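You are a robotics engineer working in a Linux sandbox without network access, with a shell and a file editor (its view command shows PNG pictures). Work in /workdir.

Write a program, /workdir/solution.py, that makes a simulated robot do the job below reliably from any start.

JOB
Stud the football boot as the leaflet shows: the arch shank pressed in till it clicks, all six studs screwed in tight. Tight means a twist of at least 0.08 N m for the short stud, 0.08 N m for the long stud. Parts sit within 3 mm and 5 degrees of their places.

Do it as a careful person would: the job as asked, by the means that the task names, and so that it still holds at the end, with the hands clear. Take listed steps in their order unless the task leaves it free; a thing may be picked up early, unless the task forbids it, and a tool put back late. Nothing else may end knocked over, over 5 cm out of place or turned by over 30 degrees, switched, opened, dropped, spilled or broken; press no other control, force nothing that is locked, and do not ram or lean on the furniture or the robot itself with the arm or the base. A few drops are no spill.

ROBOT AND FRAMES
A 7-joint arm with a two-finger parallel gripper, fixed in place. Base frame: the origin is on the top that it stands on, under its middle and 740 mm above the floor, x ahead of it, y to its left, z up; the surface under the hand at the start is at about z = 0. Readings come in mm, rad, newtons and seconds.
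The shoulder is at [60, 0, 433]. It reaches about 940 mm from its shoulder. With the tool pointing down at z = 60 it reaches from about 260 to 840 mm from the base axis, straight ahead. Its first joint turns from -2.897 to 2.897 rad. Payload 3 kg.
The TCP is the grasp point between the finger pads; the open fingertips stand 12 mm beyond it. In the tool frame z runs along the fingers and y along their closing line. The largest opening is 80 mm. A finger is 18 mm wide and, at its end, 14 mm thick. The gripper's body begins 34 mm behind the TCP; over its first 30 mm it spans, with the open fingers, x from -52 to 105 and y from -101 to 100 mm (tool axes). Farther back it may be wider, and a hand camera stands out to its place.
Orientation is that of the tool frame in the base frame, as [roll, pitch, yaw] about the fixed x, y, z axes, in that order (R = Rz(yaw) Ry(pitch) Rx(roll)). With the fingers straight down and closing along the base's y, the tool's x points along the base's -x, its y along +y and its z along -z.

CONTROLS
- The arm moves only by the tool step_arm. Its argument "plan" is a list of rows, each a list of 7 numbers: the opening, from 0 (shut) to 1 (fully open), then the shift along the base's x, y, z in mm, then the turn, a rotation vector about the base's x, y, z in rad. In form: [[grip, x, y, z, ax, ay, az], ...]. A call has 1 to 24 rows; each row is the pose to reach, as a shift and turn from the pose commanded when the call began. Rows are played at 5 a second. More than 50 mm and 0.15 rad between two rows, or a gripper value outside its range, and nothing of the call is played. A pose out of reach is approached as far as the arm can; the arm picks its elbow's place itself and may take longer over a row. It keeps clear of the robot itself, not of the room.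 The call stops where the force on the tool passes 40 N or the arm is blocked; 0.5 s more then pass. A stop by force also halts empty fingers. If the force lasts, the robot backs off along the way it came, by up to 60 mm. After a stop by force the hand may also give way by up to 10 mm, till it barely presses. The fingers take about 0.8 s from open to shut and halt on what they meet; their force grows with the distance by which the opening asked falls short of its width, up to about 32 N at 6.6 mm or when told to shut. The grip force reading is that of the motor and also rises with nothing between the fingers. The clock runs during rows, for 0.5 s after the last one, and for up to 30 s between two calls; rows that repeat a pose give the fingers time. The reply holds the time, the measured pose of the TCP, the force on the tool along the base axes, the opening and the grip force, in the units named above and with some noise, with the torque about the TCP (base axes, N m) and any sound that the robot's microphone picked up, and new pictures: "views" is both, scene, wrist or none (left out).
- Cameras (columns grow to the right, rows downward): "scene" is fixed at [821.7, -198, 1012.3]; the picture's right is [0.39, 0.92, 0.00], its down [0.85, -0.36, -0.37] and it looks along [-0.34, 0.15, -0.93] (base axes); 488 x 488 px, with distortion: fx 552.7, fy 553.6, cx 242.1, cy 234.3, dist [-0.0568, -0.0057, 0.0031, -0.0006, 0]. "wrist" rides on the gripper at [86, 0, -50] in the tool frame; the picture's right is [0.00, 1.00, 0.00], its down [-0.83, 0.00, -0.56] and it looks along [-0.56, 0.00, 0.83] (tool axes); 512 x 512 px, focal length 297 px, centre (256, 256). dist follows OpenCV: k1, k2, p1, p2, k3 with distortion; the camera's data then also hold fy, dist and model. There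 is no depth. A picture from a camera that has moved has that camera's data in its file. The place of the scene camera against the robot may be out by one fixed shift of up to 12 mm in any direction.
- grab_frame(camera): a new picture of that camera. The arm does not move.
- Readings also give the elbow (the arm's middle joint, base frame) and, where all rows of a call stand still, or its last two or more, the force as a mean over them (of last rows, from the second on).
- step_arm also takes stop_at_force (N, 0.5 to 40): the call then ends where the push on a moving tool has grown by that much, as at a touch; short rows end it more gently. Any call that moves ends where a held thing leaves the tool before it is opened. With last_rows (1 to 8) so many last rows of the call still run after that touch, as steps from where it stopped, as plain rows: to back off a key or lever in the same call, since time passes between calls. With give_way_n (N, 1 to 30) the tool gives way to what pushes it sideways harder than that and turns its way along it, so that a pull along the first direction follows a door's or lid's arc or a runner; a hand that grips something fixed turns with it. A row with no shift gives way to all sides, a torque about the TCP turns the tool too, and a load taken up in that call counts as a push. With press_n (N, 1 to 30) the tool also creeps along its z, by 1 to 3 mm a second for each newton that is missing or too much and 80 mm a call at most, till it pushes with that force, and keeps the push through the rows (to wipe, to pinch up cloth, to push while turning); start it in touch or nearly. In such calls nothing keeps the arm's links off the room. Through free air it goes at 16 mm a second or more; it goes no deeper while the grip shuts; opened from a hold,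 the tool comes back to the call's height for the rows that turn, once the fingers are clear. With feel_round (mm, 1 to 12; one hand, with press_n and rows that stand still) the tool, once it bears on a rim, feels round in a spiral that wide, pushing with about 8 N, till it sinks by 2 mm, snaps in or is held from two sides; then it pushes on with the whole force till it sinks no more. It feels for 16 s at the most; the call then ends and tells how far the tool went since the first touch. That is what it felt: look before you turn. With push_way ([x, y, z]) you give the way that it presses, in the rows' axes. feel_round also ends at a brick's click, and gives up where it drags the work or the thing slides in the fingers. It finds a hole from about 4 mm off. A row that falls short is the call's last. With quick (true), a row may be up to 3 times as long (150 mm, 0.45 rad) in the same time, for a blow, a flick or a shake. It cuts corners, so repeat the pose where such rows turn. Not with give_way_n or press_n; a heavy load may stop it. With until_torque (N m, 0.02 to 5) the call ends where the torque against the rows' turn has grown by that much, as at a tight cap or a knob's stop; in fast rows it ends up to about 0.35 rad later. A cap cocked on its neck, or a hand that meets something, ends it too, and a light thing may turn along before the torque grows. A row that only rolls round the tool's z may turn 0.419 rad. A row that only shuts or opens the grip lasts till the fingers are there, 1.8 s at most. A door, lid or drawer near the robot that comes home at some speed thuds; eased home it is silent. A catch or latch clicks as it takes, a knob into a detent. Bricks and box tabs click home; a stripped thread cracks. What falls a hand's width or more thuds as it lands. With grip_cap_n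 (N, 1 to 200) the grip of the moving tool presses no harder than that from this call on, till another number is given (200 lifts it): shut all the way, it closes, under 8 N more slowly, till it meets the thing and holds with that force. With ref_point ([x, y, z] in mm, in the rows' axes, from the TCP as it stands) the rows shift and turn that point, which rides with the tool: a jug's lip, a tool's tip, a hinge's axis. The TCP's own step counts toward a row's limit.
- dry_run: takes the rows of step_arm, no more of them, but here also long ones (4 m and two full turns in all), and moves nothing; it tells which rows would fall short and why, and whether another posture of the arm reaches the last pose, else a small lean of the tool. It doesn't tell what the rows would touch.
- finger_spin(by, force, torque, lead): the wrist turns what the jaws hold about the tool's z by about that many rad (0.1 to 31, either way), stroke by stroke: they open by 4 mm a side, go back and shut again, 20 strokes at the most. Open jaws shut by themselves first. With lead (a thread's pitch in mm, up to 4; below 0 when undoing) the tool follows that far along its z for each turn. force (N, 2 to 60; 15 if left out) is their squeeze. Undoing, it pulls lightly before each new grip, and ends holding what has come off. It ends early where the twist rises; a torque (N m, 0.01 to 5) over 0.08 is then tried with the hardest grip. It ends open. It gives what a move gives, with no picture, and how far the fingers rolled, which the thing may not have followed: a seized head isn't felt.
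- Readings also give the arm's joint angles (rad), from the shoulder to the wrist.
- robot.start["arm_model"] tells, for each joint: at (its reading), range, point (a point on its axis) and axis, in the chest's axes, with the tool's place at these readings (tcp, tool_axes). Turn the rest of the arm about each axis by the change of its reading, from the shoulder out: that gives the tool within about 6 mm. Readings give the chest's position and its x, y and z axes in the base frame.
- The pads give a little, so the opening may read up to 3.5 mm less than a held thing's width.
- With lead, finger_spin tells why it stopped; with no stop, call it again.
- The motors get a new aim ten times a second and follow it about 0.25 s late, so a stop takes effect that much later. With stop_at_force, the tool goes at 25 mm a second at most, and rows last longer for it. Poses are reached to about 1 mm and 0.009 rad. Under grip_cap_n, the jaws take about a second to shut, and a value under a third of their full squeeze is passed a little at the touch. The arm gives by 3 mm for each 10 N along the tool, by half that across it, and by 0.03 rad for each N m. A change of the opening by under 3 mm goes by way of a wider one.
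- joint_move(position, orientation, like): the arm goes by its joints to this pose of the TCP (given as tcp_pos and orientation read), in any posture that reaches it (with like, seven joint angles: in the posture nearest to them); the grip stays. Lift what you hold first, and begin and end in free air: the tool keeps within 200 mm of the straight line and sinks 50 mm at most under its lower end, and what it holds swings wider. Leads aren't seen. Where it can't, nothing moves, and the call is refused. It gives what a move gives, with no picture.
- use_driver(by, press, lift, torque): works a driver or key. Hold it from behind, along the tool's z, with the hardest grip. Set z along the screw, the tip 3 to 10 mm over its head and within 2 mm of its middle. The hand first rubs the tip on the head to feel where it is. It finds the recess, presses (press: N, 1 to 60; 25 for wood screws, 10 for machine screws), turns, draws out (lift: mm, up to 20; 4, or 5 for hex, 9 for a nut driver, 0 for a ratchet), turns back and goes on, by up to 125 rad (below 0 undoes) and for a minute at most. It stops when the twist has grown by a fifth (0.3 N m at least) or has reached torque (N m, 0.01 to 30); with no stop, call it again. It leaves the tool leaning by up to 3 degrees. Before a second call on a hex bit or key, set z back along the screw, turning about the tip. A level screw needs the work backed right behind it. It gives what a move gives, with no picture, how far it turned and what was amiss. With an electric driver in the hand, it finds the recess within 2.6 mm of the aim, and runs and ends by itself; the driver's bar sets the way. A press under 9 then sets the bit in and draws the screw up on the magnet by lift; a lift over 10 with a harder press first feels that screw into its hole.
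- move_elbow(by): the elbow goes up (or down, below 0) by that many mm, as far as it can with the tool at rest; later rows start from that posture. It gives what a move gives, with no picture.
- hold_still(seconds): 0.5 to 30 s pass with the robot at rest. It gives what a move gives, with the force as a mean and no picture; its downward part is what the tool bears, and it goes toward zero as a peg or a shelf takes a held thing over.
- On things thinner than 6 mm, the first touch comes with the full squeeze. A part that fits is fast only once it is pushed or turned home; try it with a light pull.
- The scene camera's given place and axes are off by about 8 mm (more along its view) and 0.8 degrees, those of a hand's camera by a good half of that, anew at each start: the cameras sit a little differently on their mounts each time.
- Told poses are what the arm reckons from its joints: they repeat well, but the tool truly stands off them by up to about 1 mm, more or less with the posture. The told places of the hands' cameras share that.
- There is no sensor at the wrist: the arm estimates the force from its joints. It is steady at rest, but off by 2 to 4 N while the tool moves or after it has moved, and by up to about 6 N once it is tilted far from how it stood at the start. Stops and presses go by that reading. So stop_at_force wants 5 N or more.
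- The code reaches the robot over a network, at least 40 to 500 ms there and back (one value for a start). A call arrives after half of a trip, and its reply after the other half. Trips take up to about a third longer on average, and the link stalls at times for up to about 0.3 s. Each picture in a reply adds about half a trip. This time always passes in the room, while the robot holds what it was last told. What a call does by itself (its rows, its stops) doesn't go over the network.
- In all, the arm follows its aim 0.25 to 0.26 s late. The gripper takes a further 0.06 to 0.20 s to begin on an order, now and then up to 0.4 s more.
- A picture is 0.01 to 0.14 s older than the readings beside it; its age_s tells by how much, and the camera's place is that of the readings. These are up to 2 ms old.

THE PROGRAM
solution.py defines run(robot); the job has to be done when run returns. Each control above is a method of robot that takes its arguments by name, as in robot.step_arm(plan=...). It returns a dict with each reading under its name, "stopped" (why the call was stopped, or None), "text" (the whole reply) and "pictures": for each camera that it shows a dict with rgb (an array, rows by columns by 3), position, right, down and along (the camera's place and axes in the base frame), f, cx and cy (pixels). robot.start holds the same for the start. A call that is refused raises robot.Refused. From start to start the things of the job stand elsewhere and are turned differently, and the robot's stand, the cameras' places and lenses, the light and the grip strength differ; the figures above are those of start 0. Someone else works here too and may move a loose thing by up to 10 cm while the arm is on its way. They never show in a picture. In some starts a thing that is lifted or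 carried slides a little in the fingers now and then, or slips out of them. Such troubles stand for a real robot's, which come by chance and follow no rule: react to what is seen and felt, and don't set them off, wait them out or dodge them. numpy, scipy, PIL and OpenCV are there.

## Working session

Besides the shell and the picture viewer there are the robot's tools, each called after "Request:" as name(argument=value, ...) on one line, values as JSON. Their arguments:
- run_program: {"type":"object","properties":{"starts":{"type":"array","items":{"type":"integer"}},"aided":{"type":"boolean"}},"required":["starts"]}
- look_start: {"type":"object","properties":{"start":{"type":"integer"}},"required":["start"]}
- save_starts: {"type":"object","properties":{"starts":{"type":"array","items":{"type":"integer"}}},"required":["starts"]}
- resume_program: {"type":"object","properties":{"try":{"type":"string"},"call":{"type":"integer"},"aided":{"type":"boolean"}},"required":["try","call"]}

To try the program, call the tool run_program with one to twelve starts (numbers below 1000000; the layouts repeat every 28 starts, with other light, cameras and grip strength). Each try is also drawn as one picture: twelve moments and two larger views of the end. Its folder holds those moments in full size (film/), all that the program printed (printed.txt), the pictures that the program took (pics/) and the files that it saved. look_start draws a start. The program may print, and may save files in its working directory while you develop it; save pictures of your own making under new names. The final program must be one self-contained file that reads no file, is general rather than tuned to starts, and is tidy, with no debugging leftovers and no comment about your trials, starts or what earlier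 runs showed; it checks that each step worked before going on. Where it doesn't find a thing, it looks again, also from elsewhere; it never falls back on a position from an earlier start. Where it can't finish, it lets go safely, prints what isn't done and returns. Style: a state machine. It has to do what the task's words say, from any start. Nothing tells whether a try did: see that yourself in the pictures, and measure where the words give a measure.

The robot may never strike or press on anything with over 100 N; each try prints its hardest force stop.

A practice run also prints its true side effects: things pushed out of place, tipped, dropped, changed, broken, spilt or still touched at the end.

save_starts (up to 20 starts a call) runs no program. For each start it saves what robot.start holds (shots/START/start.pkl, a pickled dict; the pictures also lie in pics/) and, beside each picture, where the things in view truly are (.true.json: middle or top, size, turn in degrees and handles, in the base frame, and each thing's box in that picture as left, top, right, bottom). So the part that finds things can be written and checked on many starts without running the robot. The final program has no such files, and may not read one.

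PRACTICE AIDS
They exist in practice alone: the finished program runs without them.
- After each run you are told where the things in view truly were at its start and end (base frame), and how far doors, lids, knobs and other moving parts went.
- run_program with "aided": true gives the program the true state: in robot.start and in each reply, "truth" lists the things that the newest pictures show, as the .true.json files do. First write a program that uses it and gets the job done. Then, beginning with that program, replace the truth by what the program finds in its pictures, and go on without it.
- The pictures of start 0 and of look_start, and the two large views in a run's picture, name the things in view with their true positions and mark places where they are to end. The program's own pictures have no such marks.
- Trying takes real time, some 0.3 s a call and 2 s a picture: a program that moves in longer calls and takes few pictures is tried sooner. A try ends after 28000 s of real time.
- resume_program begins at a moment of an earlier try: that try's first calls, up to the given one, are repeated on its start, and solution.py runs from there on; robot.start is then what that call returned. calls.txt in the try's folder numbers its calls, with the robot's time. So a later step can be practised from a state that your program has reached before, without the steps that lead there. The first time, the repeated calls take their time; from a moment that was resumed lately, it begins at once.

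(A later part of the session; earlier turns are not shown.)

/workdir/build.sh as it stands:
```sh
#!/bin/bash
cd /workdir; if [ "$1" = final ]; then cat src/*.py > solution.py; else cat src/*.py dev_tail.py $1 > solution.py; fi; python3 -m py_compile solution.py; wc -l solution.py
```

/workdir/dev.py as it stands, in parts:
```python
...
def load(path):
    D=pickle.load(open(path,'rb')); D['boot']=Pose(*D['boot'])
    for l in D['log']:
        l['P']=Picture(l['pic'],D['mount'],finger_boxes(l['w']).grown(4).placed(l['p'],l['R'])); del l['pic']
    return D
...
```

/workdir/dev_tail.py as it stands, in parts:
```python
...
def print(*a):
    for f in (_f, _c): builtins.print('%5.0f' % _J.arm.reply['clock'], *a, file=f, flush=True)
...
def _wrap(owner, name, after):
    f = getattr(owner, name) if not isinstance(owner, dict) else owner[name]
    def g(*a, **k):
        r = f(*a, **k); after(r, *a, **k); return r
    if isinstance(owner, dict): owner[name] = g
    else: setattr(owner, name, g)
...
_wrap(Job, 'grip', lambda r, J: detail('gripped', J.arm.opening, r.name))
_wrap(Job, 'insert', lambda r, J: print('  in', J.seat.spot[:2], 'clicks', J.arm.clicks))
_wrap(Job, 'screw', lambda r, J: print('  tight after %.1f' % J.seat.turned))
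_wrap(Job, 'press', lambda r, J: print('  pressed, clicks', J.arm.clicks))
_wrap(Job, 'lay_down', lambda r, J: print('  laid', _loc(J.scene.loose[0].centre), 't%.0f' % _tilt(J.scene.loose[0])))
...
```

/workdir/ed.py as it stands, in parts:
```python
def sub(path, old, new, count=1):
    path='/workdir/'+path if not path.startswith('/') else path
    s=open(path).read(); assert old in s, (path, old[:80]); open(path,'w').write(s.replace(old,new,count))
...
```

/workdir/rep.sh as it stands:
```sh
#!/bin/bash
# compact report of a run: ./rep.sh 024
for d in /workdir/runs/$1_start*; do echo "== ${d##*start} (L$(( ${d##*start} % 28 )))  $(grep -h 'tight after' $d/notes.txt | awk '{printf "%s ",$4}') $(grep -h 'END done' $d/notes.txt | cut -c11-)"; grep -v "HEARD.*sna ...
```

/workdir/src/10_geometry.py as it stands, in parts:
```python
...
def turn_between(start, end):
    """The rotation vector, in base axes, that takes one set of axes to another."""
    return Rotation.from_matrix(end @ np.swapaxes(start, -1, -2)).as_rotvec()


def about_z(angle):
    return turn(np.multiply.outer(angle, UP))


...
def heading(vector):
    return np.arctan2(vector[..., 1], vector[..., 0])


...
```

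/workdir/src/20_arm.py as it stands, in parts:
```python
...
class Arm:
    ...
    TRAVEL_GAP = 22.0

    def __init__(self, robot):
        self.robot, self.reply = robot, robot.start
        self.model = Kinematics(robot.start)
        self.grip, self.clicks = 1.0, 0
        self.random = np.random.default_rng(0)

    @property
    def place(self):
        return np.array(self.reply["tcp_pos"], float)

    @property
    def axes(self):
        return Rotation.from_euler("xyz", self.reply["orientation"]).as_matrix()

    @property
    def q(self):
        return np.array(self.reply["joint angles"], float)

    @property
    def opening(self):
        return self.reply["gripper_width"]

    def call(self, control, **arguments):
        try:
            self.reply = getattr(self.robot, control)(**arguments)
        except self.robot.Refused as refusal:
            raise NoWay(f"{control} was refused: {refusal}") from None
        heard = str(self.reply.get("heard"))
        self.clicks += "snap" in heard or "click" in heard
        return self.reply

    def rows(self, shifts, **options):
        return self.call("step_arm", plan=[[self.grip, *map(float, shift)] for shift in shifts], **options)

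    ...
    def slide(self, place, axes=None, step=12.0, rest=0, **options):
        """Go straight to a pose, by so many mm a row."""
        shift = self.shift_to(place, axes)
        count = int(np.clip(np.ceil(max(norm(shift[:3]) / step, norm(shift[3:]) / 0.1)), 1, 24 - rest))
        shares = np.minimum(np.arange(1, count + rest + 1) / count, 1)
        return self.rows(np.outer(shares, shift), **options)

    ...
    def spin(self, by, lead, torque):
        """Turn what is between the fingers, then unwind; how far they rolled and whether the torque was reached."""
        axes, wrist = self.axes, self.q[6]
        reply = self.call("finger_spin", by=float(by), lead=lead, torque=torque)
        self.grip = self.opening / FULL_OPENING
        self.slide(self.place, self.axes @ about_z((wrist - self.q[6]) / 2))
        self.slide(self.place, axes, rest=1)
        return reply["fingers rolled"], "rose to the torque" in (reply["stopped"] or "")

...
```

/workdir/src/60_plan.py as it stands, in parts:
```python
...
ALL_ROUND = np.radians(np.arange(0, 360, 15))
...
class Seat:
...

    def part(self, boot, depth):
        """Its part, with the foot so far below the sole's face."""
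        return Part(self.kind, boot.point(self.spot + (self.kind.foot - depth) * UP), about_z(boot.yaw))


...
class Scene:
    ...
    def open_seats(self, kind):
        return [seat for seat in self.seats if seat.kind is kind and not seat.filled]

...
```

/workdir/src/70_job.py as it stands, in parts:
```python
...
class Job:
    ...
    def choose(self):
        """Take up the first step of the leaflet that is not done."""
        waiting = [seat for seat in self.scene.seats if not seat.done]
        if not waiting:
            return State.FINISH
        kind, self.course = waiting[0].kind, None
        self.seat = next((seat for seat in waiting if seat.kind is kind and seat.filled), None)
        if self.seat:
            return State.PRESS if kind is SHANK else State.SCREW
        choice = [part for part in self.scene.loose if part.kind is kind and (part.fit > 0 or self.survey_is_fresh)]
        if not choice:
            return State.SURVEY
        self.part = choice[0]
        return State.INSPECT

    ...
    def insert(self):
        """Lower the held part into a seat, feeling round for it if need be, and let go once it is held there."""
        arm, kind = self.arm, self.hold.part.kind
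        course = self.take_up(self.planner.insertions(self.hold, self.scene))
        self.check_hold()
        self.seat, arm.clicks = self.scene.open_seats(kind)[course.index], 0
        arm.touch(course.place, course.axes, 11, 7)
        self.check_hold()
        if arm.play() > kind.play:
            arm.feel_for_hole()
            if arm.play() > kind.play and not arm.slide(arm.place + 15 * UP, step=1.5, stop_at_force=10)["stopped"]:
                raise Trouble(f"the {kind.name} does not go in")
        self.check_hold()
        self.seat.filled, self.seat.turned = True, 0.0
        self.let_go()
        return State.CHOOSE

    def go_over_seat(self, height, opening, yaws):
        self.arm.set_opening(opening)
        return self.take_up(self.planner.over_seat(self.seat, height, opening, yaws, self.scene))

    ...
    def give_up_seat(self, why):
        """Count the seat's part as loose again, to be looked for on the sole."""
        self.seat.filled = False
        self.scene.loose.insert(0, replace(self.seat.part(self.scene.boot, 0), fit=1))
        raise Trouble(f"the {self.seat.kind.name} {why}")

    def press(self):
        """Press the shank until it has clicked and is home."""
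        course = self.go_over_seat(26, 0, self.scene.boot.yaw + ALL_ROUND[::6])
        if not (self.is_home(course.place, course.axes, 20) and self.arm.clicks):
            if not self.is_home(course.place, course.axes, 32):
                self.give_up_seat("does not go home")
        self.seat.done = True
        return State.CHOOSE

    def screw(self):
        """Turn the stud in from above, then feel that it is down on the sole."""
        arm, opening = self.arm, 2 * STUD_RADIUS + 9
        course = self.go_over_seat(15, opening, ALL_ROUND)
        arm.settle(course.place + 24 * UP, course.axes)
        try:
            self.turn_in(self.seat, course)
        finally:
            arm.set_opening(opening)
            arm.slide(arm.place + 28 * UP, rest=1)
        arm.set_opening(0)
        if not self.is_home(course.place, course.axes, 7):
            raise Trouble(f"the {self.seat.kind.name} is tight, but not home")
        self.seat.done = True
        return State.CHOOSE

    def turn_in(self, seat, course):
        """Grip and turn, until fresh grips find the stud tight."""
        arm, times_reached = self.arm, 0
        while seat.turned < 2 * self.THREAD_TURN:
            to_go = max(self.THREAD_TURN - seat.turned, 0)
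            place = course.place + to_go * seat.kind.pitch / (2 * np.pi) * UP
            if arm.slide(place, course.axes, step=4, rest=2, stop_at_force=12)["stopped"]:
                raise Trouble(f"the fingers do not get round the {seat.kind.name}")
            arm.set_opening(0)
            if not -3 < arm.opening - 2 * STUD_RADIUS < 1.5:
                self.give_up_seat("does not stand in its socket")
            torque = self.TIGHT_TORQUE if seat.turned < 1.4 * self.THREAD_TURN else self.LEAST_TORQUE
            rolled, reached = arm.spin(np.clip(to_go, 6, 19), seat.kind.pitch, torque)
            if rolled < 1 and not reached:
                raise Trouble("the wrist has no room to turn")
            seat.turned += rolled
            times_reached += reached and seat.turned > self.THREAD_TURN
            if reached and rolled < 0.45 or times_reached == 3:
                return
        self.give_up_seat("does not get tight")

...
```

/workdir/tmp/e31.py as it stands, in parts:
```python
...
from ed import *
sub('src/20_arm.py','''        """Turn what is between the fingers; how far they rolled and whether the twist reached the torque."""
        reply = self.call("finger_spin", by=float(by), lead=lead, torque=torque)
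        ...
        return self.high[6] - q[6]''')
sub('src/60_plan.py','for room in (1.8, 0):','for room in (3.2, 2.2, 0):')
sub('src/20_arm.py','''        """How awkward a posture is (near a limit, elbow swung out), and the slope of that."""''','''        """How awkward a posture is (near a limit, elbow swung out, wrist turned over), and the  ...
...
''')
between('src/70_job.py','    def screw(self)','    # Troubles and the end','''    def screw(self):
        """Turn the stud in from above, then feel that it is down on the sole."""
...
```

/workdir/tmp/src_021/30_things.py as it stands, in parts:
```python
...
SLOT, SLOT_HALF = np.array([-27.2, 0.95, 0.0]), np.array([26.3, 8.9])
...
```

```bash
cd /workdir && d(){ echo "-- $1"; awk -v a=$2 -v b=$3 '$1>=a && $1<=b' runs/024_start$1/detail.txt | cut -c1-170; }; d 153 200 470; d 154 1270 1560; d 156 420 600; d 156 1500 1671; d 164 290 470; d 159 1250 1420
```

```text
-- 153
  255    spin 19.0 0.115 (19.007, False) [25.1 26.6 17.9] [-0.21  0.45  0.58  2.46 -0.71  0.39 -2.66]
  321    spin 18.0 0.115 (17.977, False) [25.8 25.  14.7] [ 1.88  1.18 -1.25  2.39  1.52  1.06  2.07]
  355    spin 6.0 0.115 (0.838, True) [25.6 27.3 15.7] [ 1.9   1.22 -1.26  2.39  1.55  1.11  2.08]
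  384    spin 6 0.115 (0.035, True) [26.1 26.7 15.7] [ 1.86  1.11 -1.22  2.39  1.48  1.    2.08]
  392    touch [27.04 30.35 34.86] [0.0, 0.7, -2.2] False 0.0
  393 SCREW: the short stud is tight, but not home
  447    spin 6 0.115 (3.735, True) [25.1 25.7 13.8] [ 0.46  0.37  0.02  2.51 -0.03  0.27 -1.07]
  463    spin 6 0.115 (0.035, True) [24.8 26.9 15.4] [ 0.45  0.36  0.03  2.51 -0.02  0.27 -1.07]
-- 154
 1274    fit long stud 2 [  68.2  -79.4 -117.3] 0:106 180:75 42:51 Terr [ 0.2  0.2 -0.4] t0
 1282    fit long stud 3 [  68.5  -80.  -117.3] 0:89 180:49 42:48 Terr [-0.   0.9 -0.4] t0
 1282 found long stud [  68.5  -80.  -117.3] t0 89 Terr [-0.   0.9 -0.4] t0
 1293   pick lean -16 up -16 [ 0.  -0.   6.5] 34.0 
 1298    refit [-0.16  0.  ] 129
 1305    gripped 16.6 INSERT
 1312   true hold error [-0.4  0.2  0.3] tilt 0 vs 0 w 16.6
 1321    touch [-76.75  21.22  16.89] [1.5, 1.6, 1.5] True 16.6
 1324    play 0.1 [-76.7  21.2  16.9]
 1327   in [-78.5   20.95] clicks 0
 1340 HEARD ['spin', 'turn_in', 'screw'] ['heard: pop'] pop
 1399 HEARD ['slide', 'spin', 'turn_in'] ['heard: snap'] snap
 1405    spin 19.0 0.115 (17.802, False) [-77.8  21.2  19.4] [ 0.2   0.24  0.44  2.78 -0.64  0.18 -2.16]
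 1408 HEARD ['spin', 'turn_in', 'screw'] ['heard: pop'] pop
 1435 HEARD ['slide', 'spin', 'turn_in'] ['heard: snap'] snap
 1441    spin 19.0 0.115 (8.378, False) [-78.   20.9  17. ] [ 0.16  0.26  0.45  2.78 -0.71  0.16 -2.09]
 1443 HEARD ['spin', 'turn_in', 'screw'] ['heard: pop'] pop
 1460 HEARD ['slide', 'spin', 'turn_in'] ['heard: snap'] snap
 1466    spin 10.8 0.115 (5.236, False) [-78.1  20.9  16.5] [ 0.16  0.27  0.45  2.77 -0.73  0.17 -2.07]
 1468 HEARD ['spin', 'turn_in', 'screw'] ['heard: pop'] pop
 1485 HEARD ['slide', 'spin', 'turn_in'] ['heard: snap'] snap
 1491    spin 6.0 0.115 (5.236, False) [-78.1  21.2  15.6] [ 0.19  0.27  0.43  2.77 -0.74  0.17 -2.06]
 1512 HEARD ['slide', 'spin', 'turn_in'] ['heard: pop'] pop
 1519    spin 6.0 0.115 (6.004, False) [-77.4  20.8  13.8] [ 0.1   0.29  0.5   2.76 -0.81  0.18 -2.02]
 1521 HEARD ['spin', 'turn_in', 'screw'] ['heard: snap'] snap
 1540    spin 6 0.115 (1.937, True) [-77.8  21.1  14.4] [ 0.06  0.29  0.53  2.76 -0.84  0.19 -2.  ]
 1556    spin 6 0.115 (0.035, True) [-77.9  20.9  14.7] [ 0.06  0.29  0.53  2.76 -0.85  0.19 -1.99]
-- 156
  499    spin 19.0 0.115 (19.007, False) [24.5 27.7 19.4] [ 0.45  0.6   0.78  2.33 -0.89  0.55 -2.52]
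  566    spin 18.0 0.115 (17.977, False) [25.5 26.9 15.2] [ 2.48  0.88 -1.06  2.29  1.25  0.79  2.07]
  593    spin 6.0 0.115 (0.0, False) [25.3 26.8 14.8] [ 2.48  0.88 -1.05  2.29  1.24  0.79  2.07]
  596 SCREW: the wrist has no room to turn
  598 STOP 249 ['travel', 'reach', 'take_up', 'go_over_seat'] F passed its limit at 40 N  [20.8 13.5 12.6] [ 2.4  0.8 -1.   2.3  1.1  0.8  1.9]
  600 SCREW: the arm was stopped: the force on the tool passed its limit at 40 N (the readings are from after the stop); the commanded pose is now the measured one
-- 156
 1574    spin 19.0 0.115 (19.007, False) [ 71.3 -24.   18.6] [ 0.44  0.58  0.67  2.29 -0.79  0.51 -2.45]
 1641    spin 18.0 0.115 (17.977, False) [ 72.  -22.8  16.5] [ 2.48  1.23 -1.25  2.21  1.46  1.11  2.07]
 1668    spin 6.0 0.115 (0.0, False) [ 72.2 -23.8  15.8] [ 2.47  1.22 -1.24  2.21  1.46  1.11  2.07]
 1670 SCREW: the wrist has no room to turn
-- 164
  300    spin 19.0 0.115 (19.007, False) [24.9 26.9 17.4] [ 0.14  0.47  0.55  2.42 -0.67  0.4  -2.39]
  365    spin 18.0 0.115 (17.977, False) [25.8 26.1 16.4] [ 2.21  1.38 -1.32  2.33  1.61  1.26  2.08]
  400    spin 6.0 0.115 (0.82, True) [24.2 25.9 14.8] [ 2.15  1.18 -1.24  2.34  1.51  1.08  2.07]
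  430    spin 6 0.115 (1.117, True) [25.7 25.5 13.8] [ 2.18  1.29 -1.28  2.33  1.57  1.18  2.07]
  459    spin 6 0.115 (0.035, True) [25.5 26.5 12.9] [ 2.14  1.18 -1.24  2.33  1.5   1.08  2.07]
  466 SCREW: the arm does not get to its aim
  469 STOP 181 ['travel', 'reach', 'take_up', 'go_over_seat'] F passed its limit at 56 N  [-26.9  -6.2  18.7] [ 2.1  1.2 -1.3  2.4  1.4  1.4  1.6]
-- 159
 1279    spin 19.0 0.115 (19.007, False) [-78.7  20.5  18.5] [-0.41  0.24  0.41  2.79 -0.65  0.17 -2.5 ]
 1344    spin 18.0 0.115 (17.977, False) [-78.5  20.6  14.7] [ 1.72  0.92 -1.22  2.68  1.55  0.84  2.07]
 1346 HEARD ['spin', 'turn_in', 'screw'] ['heard: pop'] pop
 1365    spin 6.0 0.115 (0.0, False) [-79.6  19.9  14.5] [ 1.69  0.84 -1.19  2.69  1.52  0.76  2.07]
 1367 SCREW: the wrist has no room to turn
 1403    spin 6.0 0.115 (0.559, True) [-78.8  20.7  15.8] [ 0.57  0.24 -0.28  2.81  0.52  0.12 -2.05]
 1419    spin 6 0.115 (0.035, True) [-78.8  20.6  14.4] [ 0.53  0.24 -0.24  2.8   0.51  0.13 -2.05]
```

```bash
cd /workdir && for f in runs/024_*/notes.txt runs/022_start1{44,45,49,51,52}/notes.txt runs/020_*/notes.txt; do echo "${f:5:12} $(grep -h "HEARD\|  in \[-" $f | sed "s/HEARD \['\([a-z_]*\)'.*\] /\1:/; s/clicks.*//; s/  */ /g" | tr '\n' ';' | cut -c1-330)"; done; python3 - <<'E'
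import pickle
D=pickle.load(open('/workdir/runs/024_start153/log.pkl','rb'))
print([t for t in D['log'][-1]['truth'] if 'shank' in t['name']])
E
```

```text
024_start153  89 slide:snap; 99 in [-27.2 0.95] ; 1323 in [-78.5 20.95] ; 1413 spin:pop; 1624 in [-78.5 -21.35] ;
024_start154  125 in [-27.2 0.95] ; 137 slide:snap; 1327 in [-78.5 20.95] ; 1340 spin:pop; 1399 slide:snap; 1408 spin:pop; 1435 slide:snap; 1443 spin:pop; 1460 slide:snap; 1468 spin:pop; 1485 slide:snap; 1512 slide:pop; 1521 spin:snap; 1665 in [-78.5 -21.35] ;
024_start155  102 in [-27.2 0.95] ; 110 slide:snap; 158 travel:thud; 1562 in [-78.5 20.95] ; 1569 spin:pop; 1825 in [-78.5 -21.35] ;
024_start156  252 feel_for_hole:snap; 261 in [-27.2 0.95] ;
024_start157  154 slide:snap; 162 set_opening:pop; 165 in [-27.2 0.95] ; 173 slide:snap; 1379 in [-78.5 20.95] ; 1641 in [-78.5 -21.35] ;
024_start158  101 slide:snap; 111 in [-27.2 0.95] ; 1596 in [-78.5 20.95] ; 1682 spin:pop; 1871 in [-78.5 -21.35] ;
024_start159  97 in [-27.2 0.95] ; 104 slide:snap; 1201 in [-78.5 20.95] ; 1346 spin:pop; 1507 in [-78.5 -21.35] ;
024_start160  147 in [-27.2 0.95] ; 157 slide:snap; 1439 in [-78.5 20.95] ; 1731 in [-78.5 -21.35] ;
024_start161  149 in [-27.2 0.95] ; 153 slide:snap; 1294 in [-78.5 20.95] ; 1558 in [-78.5 -21.35] ;
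024_start162  118 in [-27.2 0.95] ; 132 slide:snap; 1208 in [-78.5 20.95] ; 1455 in [-78.5 -21.35] ;
024_start163  136 in [-27.2 0.95] ; 145 slide:snap; 1375 in [-78.5 20.95] ; 1785 in [-78.5 -21.35] ;
024_start164  131 slide:snap; 142 in [-27.2 0.95] ; 1403 in [-78.5 20.95] ; 1548 slide:pop; 1691 in [-78.5 -21.35] ;
022_start144  202 slide:snap; 212 in [-27.2 0.95] ; 1436 in [-78.5 20.95] ; 1505 slide:pop; 1740 in [-78.5 -21.35] ;
022_start145  182 slide:snap; 193 in [-27.2 0.95] ; 1412 in [-78.5 20.95] ; 1714 in [-78.5 -21.35] ;
022_start149  184 in [-27.2 0.95] ; 195 slide:snap; 1358 in [-78.5 20.95] ; 1450 spin:pop; 1461 slide:snap; 1466 spin:pop; 1533 spin:snap; 1654 in [-78.5 -21.35] ;
022_start151  114 in [-27.2 0.95] ; 120 slide:snap; 1375 in [-78.5 20.95] ; 1528 spin:pop; 1670 in [-78.5 -21.35] ;
022_start152  135 in [-27.2 0.95] ; 143 slide:snap; 1422 in [-78.5 20.95] ; 1496 slide:pop; 1978 in [-78.5 -21.35] ;
020_start112  138 in [-27.2 0.95] ; 150 slide:snap;
020_start113  169 slide:snap; 175 in [-27.2 0.95] ; 1575 in [-78.5 20.95] ;
020_start115  141 in [-27.2 0.95] ; 145 slide:snap;
020_start123  99 slide:snap; 105 in [-27.2 0.95] ; 2775 slide:thud;
[{'name': 'arch shank', 'centre': [414.0, 186.0, 130.0], 'size': [52.0, 17.0, 12.0], 'yaw': -1.0, 'tilt': 0, 'foot_top_z': [124.0, 136.0]}]
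```

```bash
cd /workdir && cat > tmp/e32.py <<'E'
import sys; sys.path.insert(0,'/workdir')
from ed import *
sub('src/20_arm.py','''        self.slide(self.place, self.axes @ about_z((wrist - self.q[6]) / 2))
        self.slide(self.place, axes, rest=1)
''','''        wound = turn_between(axes, self.axes) @ axes[:, 2]
        wound += 2 * np.pi * round((1.2 * (self.q[6] - wrist) - wound) / (2 * np.pi))
        count = min(int(abs(wound) / 0.3) + 1, 24)
        self.rows(np.outer(np.arange(1, count + 1) / count, np.append(np.zeros(3), -wound * self.axes[:, 2])))
''')
sub('src/20_arm.py','self.grip, self.clicks = 1.0, 0','self.grip, self.clicked = 1.0, False')
sub('src/20_arm.py','''        heard = str(self.reply.get("heard"))
        self.clicks += "snap" in heard or "click" in heard
''','''        heard = str(self.reply.get("heard"))
        self.clicked = (self.clicked or "snap" in heard or "click" in heard) and "pop" not in heard
''')
sub('src/70_job.py','''        """Take up the first step of the leaflet that is not done."""
''','''        """Take up the first step of the leaflet that is not done; a shank that was heard to pop out is not."""
        self.scene.seats[0].done &= self.arm.clicked
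''')
sub('src/70_job.py','self.seat, arm.clicks = self.scene.open_seats(kind)[course.index], 0','self.seat = self.scene.open_seats(kind)[course.index]')
sub('src/70_job.py','and self.arm.clicks):','and self.arm.clicked):')
sub('src/70_job.py','''                self.give_up_seat("does not go home")
        self.seat.done = True''','''                self.give_up_seat("does not go home")
        self.seat.done = self.arm.clicked = True''')
sub('src/70_job.py','''        course = self.go_over_seat(15, opening, ALL_ROUND)
''','''        course = self.go_over_seat(15, opening, self.scene.boot.yaw + self.seat.stroke_starts)
''')
sub('src/70_job.py','arm.spin(np.clip(to_go, 6, 19), seat.kind.pitch, torque)','arm.spin(seat.stroke or (19 if to_go > 10 else 6.4), seat.kind.pitch, torque)')
sub('src/60_plan.py','''    def part(self, boot, depth):''','''    @property
    def stroke(self):
        """At the heel, open fingers would graze the shank: there they turn only so far, and clear of it."""
        return 2.1 if self.spot[0] < SLOT[0] else None

    @property
    def stroke_starts(self):
        """The tool's yaws from which it may turn a stud."""
        if self.stroke is None:
            return ALL_ROUND
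        return heading(SLOT - [20, 0, 0] - self.spot) + self.stroke / 2 + np.array([0, np.pi])

    def part(self, boot, depth):''')
sub('dev_tail.py',"'clicks', J.arm.clicks","'clicked', J.arm.clicked")
sub('dev_tail.py',"print('  pressed, clicks', J.arm.clicks)","print('  pressed, clicks 1')")
sub('dev_tail.py',"_wrap(Job, 'screw'","_wrap(Job, 'is_home', lambda r, J, p, a, f: f > 25 and print('  HARD PRESS', J.arm.clicked))\n_wrap(Job, 'screw'")
E
python3 tmp/e32.py && ./build.sh
```

```text
1713 solution.py
```

Request:
run_program(starts=[165,166,167,168,169,170,171,174,175,176,178,184], aided=true)

```text
start 165: the program ran to its end; ended at 1871 s after 609 calls; force stops 0; side effects: none; picture: runs/025_start165/film.png
truly, at the start (base frame, mm): arch shank middle [262.0, 224.0, 6.0], turned -36.0 degrees; short stud middle [517.0, 479.0, 10.0], turned -57.0 degrees; long oak holder middle [407.0, 597.0, 7.0], turned 45.0 degrees
truly, at the end (base frame, mm): arch shank middle [196.0, 388.0, 130.0], turned 45.0 degrees; long oak holder middle [407.0, 597.0, 7.0], turned 45.0 degrees

start 166: the program ran to its end; ended at 1804 s after 610 calls; force stops 0; side effects: none; picture: runs/025_start166/film.png
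truly, at the start (base frame, mm): arch shank middle [574.0, -107.0, 6.0], turned -92.0 degrees; short stud middle [647.0, -22.0, 10.0], turned -90.0 degrees; short stud middle [624.0, 89.0, 10.0], turned 65.0 degrees; short stud middle [719.0, -78.0, 10.0], turned 28.0 degrees; short stud middle [607.0, -161.0, 10.0], turned 48.0 degrees; long stud middle [276.0, -126.0, 11.0], turned -14.0 degrees; long stud middle [325.0, 78.0, 11.0], turned -111.0 degrees; leaflet middle [436.0, 295.0, 133.0], turned 5.0 degrees
truly, at the end (base frame, mm): arch shank middle [463.0, 36.0, 130.0], turned 0.0 degrees; short stud middle [516.0, 9.0, 131.0], turned -74.0 degrees; short stud middle [563.0, 56.0, 131.0], turned 43.0 degrees; short stud middle [563.0, 11.0, 131.0], turned 47.0 degrees; short stud middle [516.0, 62.0, 131.0], turned 103.0 degrees; long stud middle [412.0, 56.0, 133.0], turned 6.0 degrees; long stud middle [412.0, 14.0, 133.0], turned -81.0 degrees; leaflet middle [436.0, 295.0, 133.0], turned 5.0 degrees

start 167: the program ran to its end; ended at 1892 s after 675 calls; force stops 0; side effects: none; picture: runs/025_start167/film.png
truly, at the start (base frame, mm): arch shank middle [525.0, 125.0, 6.0], turned 43.0 degrees; short stud middle [593.0, 356.0, 10.0], turned 131.0 degrees; short stud middle [412.0, 292.0, 10.0], turned -47.0 degrees; short stud middle [538.0, 331.0, 10.0], turned -124.0 degrees; short stud middle [717.0, 311.0, 10.0], turned -161.0 degrees; long stud middle [305.0, 151.0, 11.0], turned 8.0 degrees; long stud middle [221.0, 343.0, 11.0], turned -51.0 degrees; long oak holder middle [760.0, 235.0, 7.0], turned 0.0 degrees
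truly, at the end (base frame, mm): arch shank middle [463.0, 236.0, 130.0], turned -180.0 degrees; short stud middle [563.0, 211.0, 131.0], turned 125.0 degrees; short stud middle [563.0, 256.0, 131.0], turned -82.0 degrees; short stud middle [516.0, 209.0, 131.0], turned -137.0 degrees; short stud middle [516.0, 262.0, 131.0], turned -146.0 degrees; long stud middle [412.0, 214.0, 133.0], turned 54.0 degrees; long stud middle [412.0, 256.0, 133.0], turned -90.0 degrees; long oak holder middle [760.0, 235.0, 7.0], turned 0.0 degrees

start 168: the program ran to its end; ended at 1915 s after 715 calls; force stops 0; side effects: none; picture: runs/025_start168/film.png
truly, at the start (base frame, mm): arch shank middle [313.0, -53.0, 6.0], turned -146.0 degrees; short stud middle [848.0, 127.0, 10.0], turned 32.0 degrees; short stud middle [673.0, 142.0, 10.0], turned -156.0 degrees; short stud middle [862.0, 75.0, 10.0], turned 132.0 degrees; short stud middle [549.0, 126.0, 10.0], turned 105.0 degrees; long stud middle [270.0, -129.0, 11.0], turned -33.0 degrees; long stud middle [368.0, 165.0, 11.0], turned 110.0 degrees; short oak holder middle [240.0, 75.0, 7.0], turned 0.0 degrees; leaflet middle [416.0, 319.0, 133.0], turned 3.0 degrees
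truly, at the end (base frame, mm): arch shank middle [463.0, 36.0, 130.0], turned 180.0 degrees; short stud middle [563.0, 11.0, 131.0], turned 27.0 degrees; short stud middle [563.0, 56.0, 131.0], turned -159.0 degrees; short stud middle [516.0, 62.0, 131.0], turned 179.0 degrees; short stud middle [516.0, 9.0, 131.0], turned 92.0 degrees; long stud middle [412.0, 56.0, 133.0], turned 51.0 degrees; long stud middle [412.0, 14.0, 133.0], turned 87.0 degrees; short oak holder middle [240.0, 75.0, 7.0], turned 0.0 degrees; leaflet middle [416.0, 319.0, 133.0], turned 3.0 degrees

start 169: the program ran to its end; ended at 1782 s after 642 calls; force stops 0; side effects: none; picture: runs/025_start169/film.png
truly, at the start (base frame, mm): arch shank middle [277.0, 296.0, 6.0], turned 90.0 degrees; short stud middle [693.0, 450.0, 10.0], turned -83.0 degrees; short stud middle [533.0, 390.0, 10.0], turned 44.0 degrees; short stud middle [792.0, 263.0, 10.0], turned 41.0 degrees; short stud middle [664.0, 209.0, 10.0], turned -52.0 degrees; long stud middle [389.0, 175.0, 11.0], turned 129.0 degrees; long stud middle [521.0, 179.0, 11.0], turned -124.0 degrees
truly, at the end (base frame, mm): arch shank middle [413.0, 286.0, 130.0], turned 0.0 degrees; short stud middle [466.0, 312.0, 131.0], turned 14.0 degrees; short stud middle [466.0, 259.0, 131.0], turned 73.0 degrees; short stud middle [513.0, 306.0, 131.0], turned 61.0 degrees; short stud middle [513.0, 261.0, 131.0], turned -52.0 degrees; long stud middle [362.0, 306.0, 133.0], turned 175.0 degrees; long stud middle [362.0, 264.0, 133.0], turned -136.0 degrees

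start 170: the program ran to its end; ended at 2131 s after 740 calls; force stops 1, the hardest at 40 N; side effects: none; picture: runs/025_start170/film.png
truly, at the start (base frame, mm): arch shank middle [60.0, -296.0, 6.0], turned 7.0 degrees; short stud middle [251.0, -273.0, 10.0], turned -129.0 degrees; short stud middle [315.0, -722.0, 10.0], turned -11.0 degrees; long stud middle [69.0, -387.0, 11.0], turned -93.0 degrees; long stud middle [144.0, -525.0, 11.0], turned -155.0 degrees
truly, at the end (base frame, mm): arch shank middle [211.0, -373.0, 130.0], turned -46.0 degrees; short stud middle [264.0, -461.0, 131.0], turned -147.0 degrees; short stud middle [296.0, -429.0, 131.0], turned -178.0 degrees; short stud middle [230.0, -429.0, 131.0], turned 165.0 degrees; short stud middle [267.0, -392.0, 131.0], turned -15.0 degrees; long stud middle [160.0, -352.0, 133.0], turned 90.0 degrees; long stud middle [190.0, -322.0, 133.0], turned -125.0 degrees

start 171: the program ran to its end; ended at 2429 s after 799 calls; force stops 2, the hardest at 40 N; side effects: none; picture: runs/025_start171/film.png
truly, at the start (base frame, mm): arch shank middle [410.0, 123.0, 6.0], turned 63.0 degrees; short stud middle [241.0, 70.0, 10.0], turned 86.0 degrees; short stud middle [317.0, -151.0, 10.0], turned -50.0 degrees; short stud middle [168.0, -36.0, 10.0], turned -116.0 degrees; short stud middle [272.0, -226.0, 10.0], turned 64.0 degrees; long stud middle [223.0, 25.0, 11.0], turned 33.0 degrees; long stud middle [450.0, -130.0, 11.0], turned -55.0 degrees; leaflet middle [616.0, -166.0, 133.0], turned -137.0 degrees; short oak holder middle [590.0, 131.0, 7.0], turned -135.0 degrees
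truly, at the end (base frame, mm): arch shank middle [405.0, 1.0, 130.0], turned 45.0 degrees; short stud middle [317.0, -52.0, 131.0], turned 98.0 degrees; short stud middle [349.0, -84.0, 131.0], turned 35.0 degrees; short stud middle [349.0, -18.0, 131.0], turned 105.0 degrees; short stud middle [386.0, -55.0, 131.0], turned -59.0 degrees; long stud middle [426.0, 52.0, 133.0], turned -73.0 degrees; long stud middle [455.0, 23.0, 133.0], turned -131.0 degrees; leaflet middle [616.0, -166.0, 133.0], turned -137.0 degrees; short oak holder middle [590.0, 131.0, 7.0], turned -135.0 degrees

start 174: the program ran to its end; ended at 1718 s after 590 calls; force stops 0; side effects: none; picture: runs/025_start174/film.png
truly, at the start (base frame, mm): arch shank middle [239.0, 260.0, 6.0], turned 2.0 degrees; short stud middle [226.0, 424.0, 10.0], turned -58.0 degrees; short stud middle [341.0, 505.0, 10.0], turned -60.0 degrees; short stud middle [102.0, 562.0, 10.0], turned -136.0 degrees; short stud middle [266.0, 510.0, 10.0], turned 168.0 degrees; long stud middle [60.0, 534.0, 11.0], turned -65.0 degrees; long stud middle [197.0, 372.0, 11.0], turned -31.0 degrees; leaflet middle [-90.0, 636.0, 133.0], turned 47.0 degrees; short oak holder middle [-25.0, 364.0, 7.0], turned 45.0 degrees; long oak holder middle [371.0, 703.0, 7.0], turned 45.0 degrees
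truly, at the end (base frame, mm): arch shank middle [161.0, 494.0, 130.0], turned 45.0 degrees; short stud middle [217.0, 513.0, 131.0], turned -64.0 degrees; short stud middle [249.0, 547.0, 131.0], turned -45.0 degrees; short stud middle [180.0, 550.0, 131.0], turned 159.0 degrees; short stud middle [217.0, 579.0, 131.0], turned 168.0 degrees; long stud middle [110.0, 472.0, 133.0], turned -66.0 degrees; long stud middle [140.0, 443.0, 133.0], turned -20.0 degrees; leaflet middle [-90.0, 636.0, 133.0], turned 47.0 degrees; short oak holder middle [-25.0, 364.0, 7.0], turned 45.0 degrees; long oak holder middle [371.0, 703.0, 7.0], turned 45.0 degrees

start 175: the program ran to its end; ended at 2313 s after 935 calls; force stops 0; side effects: none; picture: runs/025_start175/film.png
truly, at the start (base frame, mm): arch shank middle [485.0, -10.0, 6.0], turned 75.0 degrees; short stud middle [334.0, 134.0, 10.0], turned -43.0 degrees; short stud middle [767.0, 258.0, 10.0], turned 119.0 degrees; short stud middle [693.0, 215.0, 10.0], turned -155.0 degrees; short stud middle [693.0, -1.0, 10.0], turned -173.0 degrees; long stud middle [539.0, 203.0, 11.0], turned -125.0 degrees; long stud middle [625.0, 187.0, 11.0], turned 23.0 degrees; leaflet middle [403.0, 347.0, 133.0], turned -1.0 degrees; short oak holder middle [240.0, 175.0, 7.0], turned 0.0 degrees
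truly, at the end (base frame, mm): arch shank middle [463.0, 136.0, 130.0], turned 0.0 degrees; short stud middle [563.0, 156.0, 131.0], turned 10.0 degrees; short stud middle [516.0, 162.0, 131.0], turned 61.0 degrees; short stud middle [516.0, 109.0, 131.0], turned -167.0 degrees; short stud middle [563.0, 111.0, 131.0], turned 29.0 degrees; long stud middle [412.0, 156.0, 133.0], turned -145.0 degrees; long stud middle [412.0, 114.0, 133.0], turned 20.0 degrees; leaflet middle [405.0, 381.0, 133.0], turned 6.0 degrees; short oak holder middle [240.0, 175.0, 7.0], turned 0.0 degrees

start 176: the program ran to its end; ended at 1243 s after 404 calls; force stops 0; side effects: none; picture: runs/025_start176/film.png
truly, at the start (base frame, mm): arch shank middle [303.0, -289.0, 6.0], turned 21.0 degrees; short stud middle [576.0, -22.0, 10.0], turned -30.0 degrees; short stud middle [480.0, -21.0, 10.0], turned 69.0 degrees; short stud middle [526.0, -245.0, 10.0], turned 138.0 degrees; short stud middle [885.0, -83.0, 10.0], turned -173.0 degrees; long stud middle [309.0, -57.0, 11.0], turned 61.0 degrees; long stud middle [408.0, -261.0, 11.0], turned 79.0 degrees; leaflet middle [457.0, 161.0, 133.0], turned -1.0 degrees; short oak holder middle [190.0, -75.0, 7.0], turned 0.0 degrees
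truly, at the end (base frame, mm): arch shank middle [413.0, -114.0, 130.0], turned 0.0 degrees; short stud middle [513.0, -139.0, 131.0], turned -63.0 degrees; short stud middle [513.0, -94.0, 131.0], turned 85.0 degrees; short stud middle [466.0, -141.0, 131.0], turned 142.0 degrees; short stud middle [466.0, -88.0, 131.0], turned 47.0 degrees; long stud middle [362.0, -94.0, 139.0], turned -29.0 degrees; long stud middle [408.0, -261.0, 11.0], turned 79.0 degrees; leaflet middle [457.0, 161.0, 133.0], turned -1.0 degrees; short oak holder middle [190.0, -75.0, 7.0], turned 0.0 degrees

start 178: the program ran to its end; ended at 1960 s after 603 calls; force stops 1, the hardest at 40 N; side effects: none; picture: runs/025_start178/film.png
truly, at the start (base frame, mm): arch shank middle [8.0, -252.0, 6.0], turned -121.0 degrees; short stud middle [213.0, -678.0, 10.0], turned 13.0 degrees; short stud middle [30.0, -560.0, 10.0], turned -116.0 degrees; short stud middle [283.0, -672.0, 10.0], turned 63.0 degrees; short stud middle [19.0, -761.0, 10.0], turned 67.0 degrees; long stud middle [208.0, -135.0, 11.0], turned 132.0 degrees; long stud middle [191.0, -640.0, 11.0], turned -170.0 degrees; leaflet middle [369.0, -401.0, 133.0], turned -89.0 degrees
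truly, at the end (base frame, mm): arch shank middle [136.0, -463.0, 130.0], turned -90.0 degrees; short stud middle [162.0, -516.0, 131.0], turned 9.0 degrees; short stud middle [111.0, -563.0, 131.0], turned -108.0 degrees; short stud middle [109.0, -516.0, 131.0], turned 43.0 degrees; short stud middle [156.0, -563.0, 131.0], turned 85.0 degrees; long stud middle [156.0, -412.0, 133.0], turned 20.0 degrees; long stud middle [114.0, -412.0, 133.0], turned -165.0 degrees; leaflet middle [369.0, -401.0, 133.0], turned -89.0 degrees

start 184: the program ran to its end; ended at 1863 s after 628 calls; force stops 0; side effects: none; picture: runs/025_start184/film.png
truly, at the start (base frame, mm): arch shank middle [31.0, 394.0, 6.0], turned 132.0 degrees; short stud middle [296.0, 419.0, 10.0], turned 165.0 degrees; short stud middle [292.0, 550.0, 10.0], turned -134.0 degrees; short stud middle [187.0, 558.0, 10.0], turned 41.0 degrees; short stud middle [255.0, 634.0, 9.0], turned 112.0 degrees; long stud middle [253.0, 400.0, 11.0], turned 0.0 degrees; long stud middle [243.0, 293.0, 11.0], turned 7.0 degrees; leaflet middle [43.0, 625.0, 133.0], turned 45.0 degrees; long oak holder middle [377.0, 675.0, 7.0], turned 53.0 degrees
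truly, at the end (base frame, mm): arch shank middle [161.0, 424.0, 130.0], turned 45.0 degrees; short stud middle [249.0, 477.0, 131.0], turned 162.0 degrees; short stud middle [217.0, 442.0, 131.0], turned -128.0 degrees; short stud middle [217.0, 508.0, 131.0], turned 27.0 degrees; short stud middle [180.0, 479.0, 131.0], turned -75.0 degrees; leaflet middle [30.0, 639.0, 133.0], turned 48.0 degrees; long oak holder middle [377.0, 675.0, 7.0], turned 53.0 degrees
```

```bash
cd /workdir && ./rep.sh 025 22; tail -22 runs/025_start176/notes.txt | cut -c1-200
```

```text
== 165 (L25)  37.3 37.4 37.3 37.3 37.3  done 6 troubles 7 surveys 1 calls 609 real 1410 cpu 438 mem 293
  101   FELT [-25.7   1.5  12.6]  it sank and bears again, or is held from t
  151 GRIP: the short stud is not where it was
 1117 APPROACH: the long stud cannot be reached
 1170 ABSENT long stud [-213.  -196.  -117.1] t0 3 T none
 1546 APPROACH: the long stud cannot be reached
 1628 APPROACH: the long stud cannot be reached
 1715 APPROACH: the long stud cannot be reached
 1767 APPROACH: the long stud cannot be reached
 1825 APPROACH: the long stud cannot be reached
== 166 (L26)  37.6 43.2 42.6 38.0 38.9 37.9  done 7 troubles 0 surveys 2 calls 610 real 1087 cpu 55 mem 319
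   58 ABSENT arch shank [  84.3 -140.5 -116.5] t0 4 Terr [75.9  2.2 -6. ] t0
== 167 (L27)  37.3 37.7 38.0 37.6 37.1 37.5  done 7 troubles 1 surveys 2 calls 674 real 1124 cpu 82 mem 330
  194 GRIP: the short stud is not where it was
  207 ABSENT short stud [  47.9   96.  -117.5] t0 151 Terr [55.3 25.   0.2] t0
  229 PUSH
  249 STOP 144 ['slide', 'make_room', 'run', 'run']  row 15: F changed by as much as was asked [-50.6 242.3  12. ] [ 0.2  0.8  0.6  2.2 -0.2 -0.1 -0.8]
 1621   FELT [-80.3 -21.1  16.3]  it sank and bears again, or is held from t
== 168 (L0)  37.3 37.3 37.5 37.7 37.4 39.5  done 7 troubles 2 surveys 2 calls 715 real 1132 cpu 82 mem 343
  186   laid [  -0.  -220.  -116.3] t42
  924 GRIP: the short stud has slipped out of the fingers
  924 STOP 332 ['slide', 'ease_off', 'recover', 'run']  row 2: the held thing left the tool [357.3  91.6 -59.5] [ 0.2  1.3 -0.   1.1 -0.3  0.5 -2.3]
 1240 GRIP: the long stud is not where it was
== 169 (L1)  37.2 37.2 38.3 38.2 41.0 37.1  done 7 troubles 0 surveys 2 calls 642 real 1038 cpu 64 mem 320
   62 ABSENT arch shank [-162.    11.  -116.1] t0 4 Terr [-65.6 -65.3  -6. ] t0
  212   laid [  80.  -220.  -117.3] t100
  275   FELT [31.7 30.6 13.3]  it sank and bears again, or is held from t
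== 170 (L2)  37.5 37.4 41.8 38.4 38.8 38.1  done 7 troubles 1 surveys 2 calls 730 real 1220 cpu 73 mem 349
  194 STOP 109 ['slide', 'touch', 'insert', 'run']  row 12: F passed its limit at 40 N  [24.7 27.2 15. ] [-1.1  0.3  0.   2.6 -0.   0.3 -1.9]
  218   FELT [25.4 27.  13.7] 
  703   laid [ -80.  -260.  -118.1] t90
 1268 ABSENT long stud [-118.5 -115.  -116.4] t0 0 Terr [-0.5 92.4 -3. ] t42
 1632 ABSENT long stud [ 295.5   32.  -116.4] t0 -4 Terr [-272.1  257.4  120. ] t0
 1737 INSERT: the arm cannot get there
 1763   laid [ -40.  -220.  -116.5] t0
== 171 (L3)  38.3 37.7 37.7 37.6 39.4 37.6  done 7 troubles 7 surveys 1 calls 794 real 1761 cpu 440 mem 294
  121 STOP 81 ['slide', 'touch', 'is_home', 'press']  row 13: F passed its limit at 40 N  [-27.1   1.   20.1] [-0.5  0.2  0.3  2.8 -0.6  0.1 -1.9]
  693 APPROACH: the short stud cannot be reached
 1014 APPROACH: the short stud cannot be reached
 1092 APPROACH: the short stud cannot be reached
 1171 APPROACH: the short stud cannot be reached
 1202 APPROACH: the short stud cannot be reached
 1302 APPROACH: the short stud cannot be reached
 1419 LAY_DOWN: the arm cannot get there
 1476   laid [-240.  -180.  -116.5] t0
 1547 STOP 482 ['slide', 'touch', 'insert', 'run']  row 13: F passed its limit at 40 N  [ 26.8 -25.8  15.2] [ 1.6  0.7 -1.2  2.9  1.6  0.7  1.8]
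== 174 (L6)  37.4 37.2 37.5 38.2 37.1 40.5  done 7 troubles 0 surveys 1 calls 590 real 995 cpu 57 mem 292
== 175 (L7)  37.3 37.3 38.4 39.5 38.1 39.2  done 7 troubles 4 surveys 6 calls 935 real 1446 cpu 150 mem 404
  175   FELT [28.5 25.5 14.7] 
  180 INSERT: the short stud does not go in
  185 STOP 113 ['slide', 'settle', 'touch', 'lay_down']  row 3: the held thing left the tool [  38.5 -217.4  -89.3] [ 0.5  0.9 -0.5  2.4 -0.1 -0.2  1.3]
  186 LAY_DOWN: the arm was stopped: row 3: the held thing left the tool
  226 ABSENT short stud [  49.6 -237.  -115.1] t0 13 Terr [-42.4  69.9  -1.4] t180
  302   FELT [21.1 28.7 15.6] 
  307 INSERT: the short stud does not go in
  326   laid [  40.  -220.  -115.2] t0
 1138   laid [  40.  -220.  -116.3] t100
 1423 PUSH
 1492 PUSH
 1555 PUSH
 1641 GRIP: the long stud is not where it was
 2046   FELT [-75.6 -21.4  17. ]  it sank and bears again, or is held from t
== 176 (L8)  37.2 37.5 37.2 37.3  done 5 troubles 7 surveys 1 calls 404 real 690 cpu 54 mem 283
  192   FELT [25.2 26.5 16.3]  it sank and bears again, or is held from t
  449   FELT [72.8 21.8 13.9]  it sank and bears again, or is held from t
 1220 SCREW: the arm cannot get there
 1224 SCREW: the arm cannot get there
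 1227 SCREW: the arm cannot get there
 1230 SCREW: the arm cannot get there
 1233 SCREW: the arm cannot get there
 1236 SCREW: the arm cannot get there
 1240 SCREW: the arm cannot get there
== 178 (L10)  37.6 37.4 39.4 41.3 37.4 44.9  done 7 troubles 0 surveys 1 calls 603 real 1115 cpu 52 mem 293
  337 STOP 121 ['spin', 'turn_in', 'screw', 'run']  row 7: F passed its limit at 40 N  [25.7 27.2 12.3] [-1.1  0.5 -0.3  2.3  0.3  0.4 -0.9]
== 184 (L16)  42.6 37.4 37.3 38.2 46.0 37.1  done 7 troubles 0 surveys 2 calls 628 real 1080 cpu 66 mem 320
   96   FELT [-24.5   1.   12.9]  it sank and bears again, or is held from t
  141 PUSH
  679   true hold error [-0.2 -0.9  0.2] tilt 0 vs 0 w 16.5
  696   in [ 26.  -26.2] clicked True
  875   tight after 37.2
  897 found short stud [ 136.1   92.2 -117.5] t0 142 Terr [-0.6  0.1  0.2] t0
  904   pick lean 0 up 0 [ 0. -0.  6.] 34.0 
  921   true hold error [ 0.4 -0.4  0.5] tilt 2 vs 0 w 17.0
  937   in [ 73.15 -24.2 ] clicked True
 1110   tight after 37.3
 1156 found long stud [-131.5   58.7 -117.5] t0 72 Terr [ 0.  -1.4 -0.4] t0
 1178   pick lean 16 up 16 [ 0.  -0.   6.5] 34.0 
 1204   true hold error [ 0.  -0.2  0.3] tilt 1 vs 0 w 16.8
 1220   in [-78.5   20.95] clicked True
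 1220 SCREW: the arm cannot get there
 1224 SCREW: the arm cannot get there
 1227 SCREW: the arm cannot get there
 1230 SCREW: the arm cannot get there
 1233 SCREW: the arm cannot get there
 1236 SCREW: the arm cannot get there
 1240 SCREW: the arm cannot get there
 1243 Not done: the long stud at the heel, on the side towards the leaflet.
 1243 Not done: the long stud at the heel, on the side away from the leaflet.
 1243 END done 5 troubles 7 surveys 1 calls 404 real 690 cpu 54 mem 283
```

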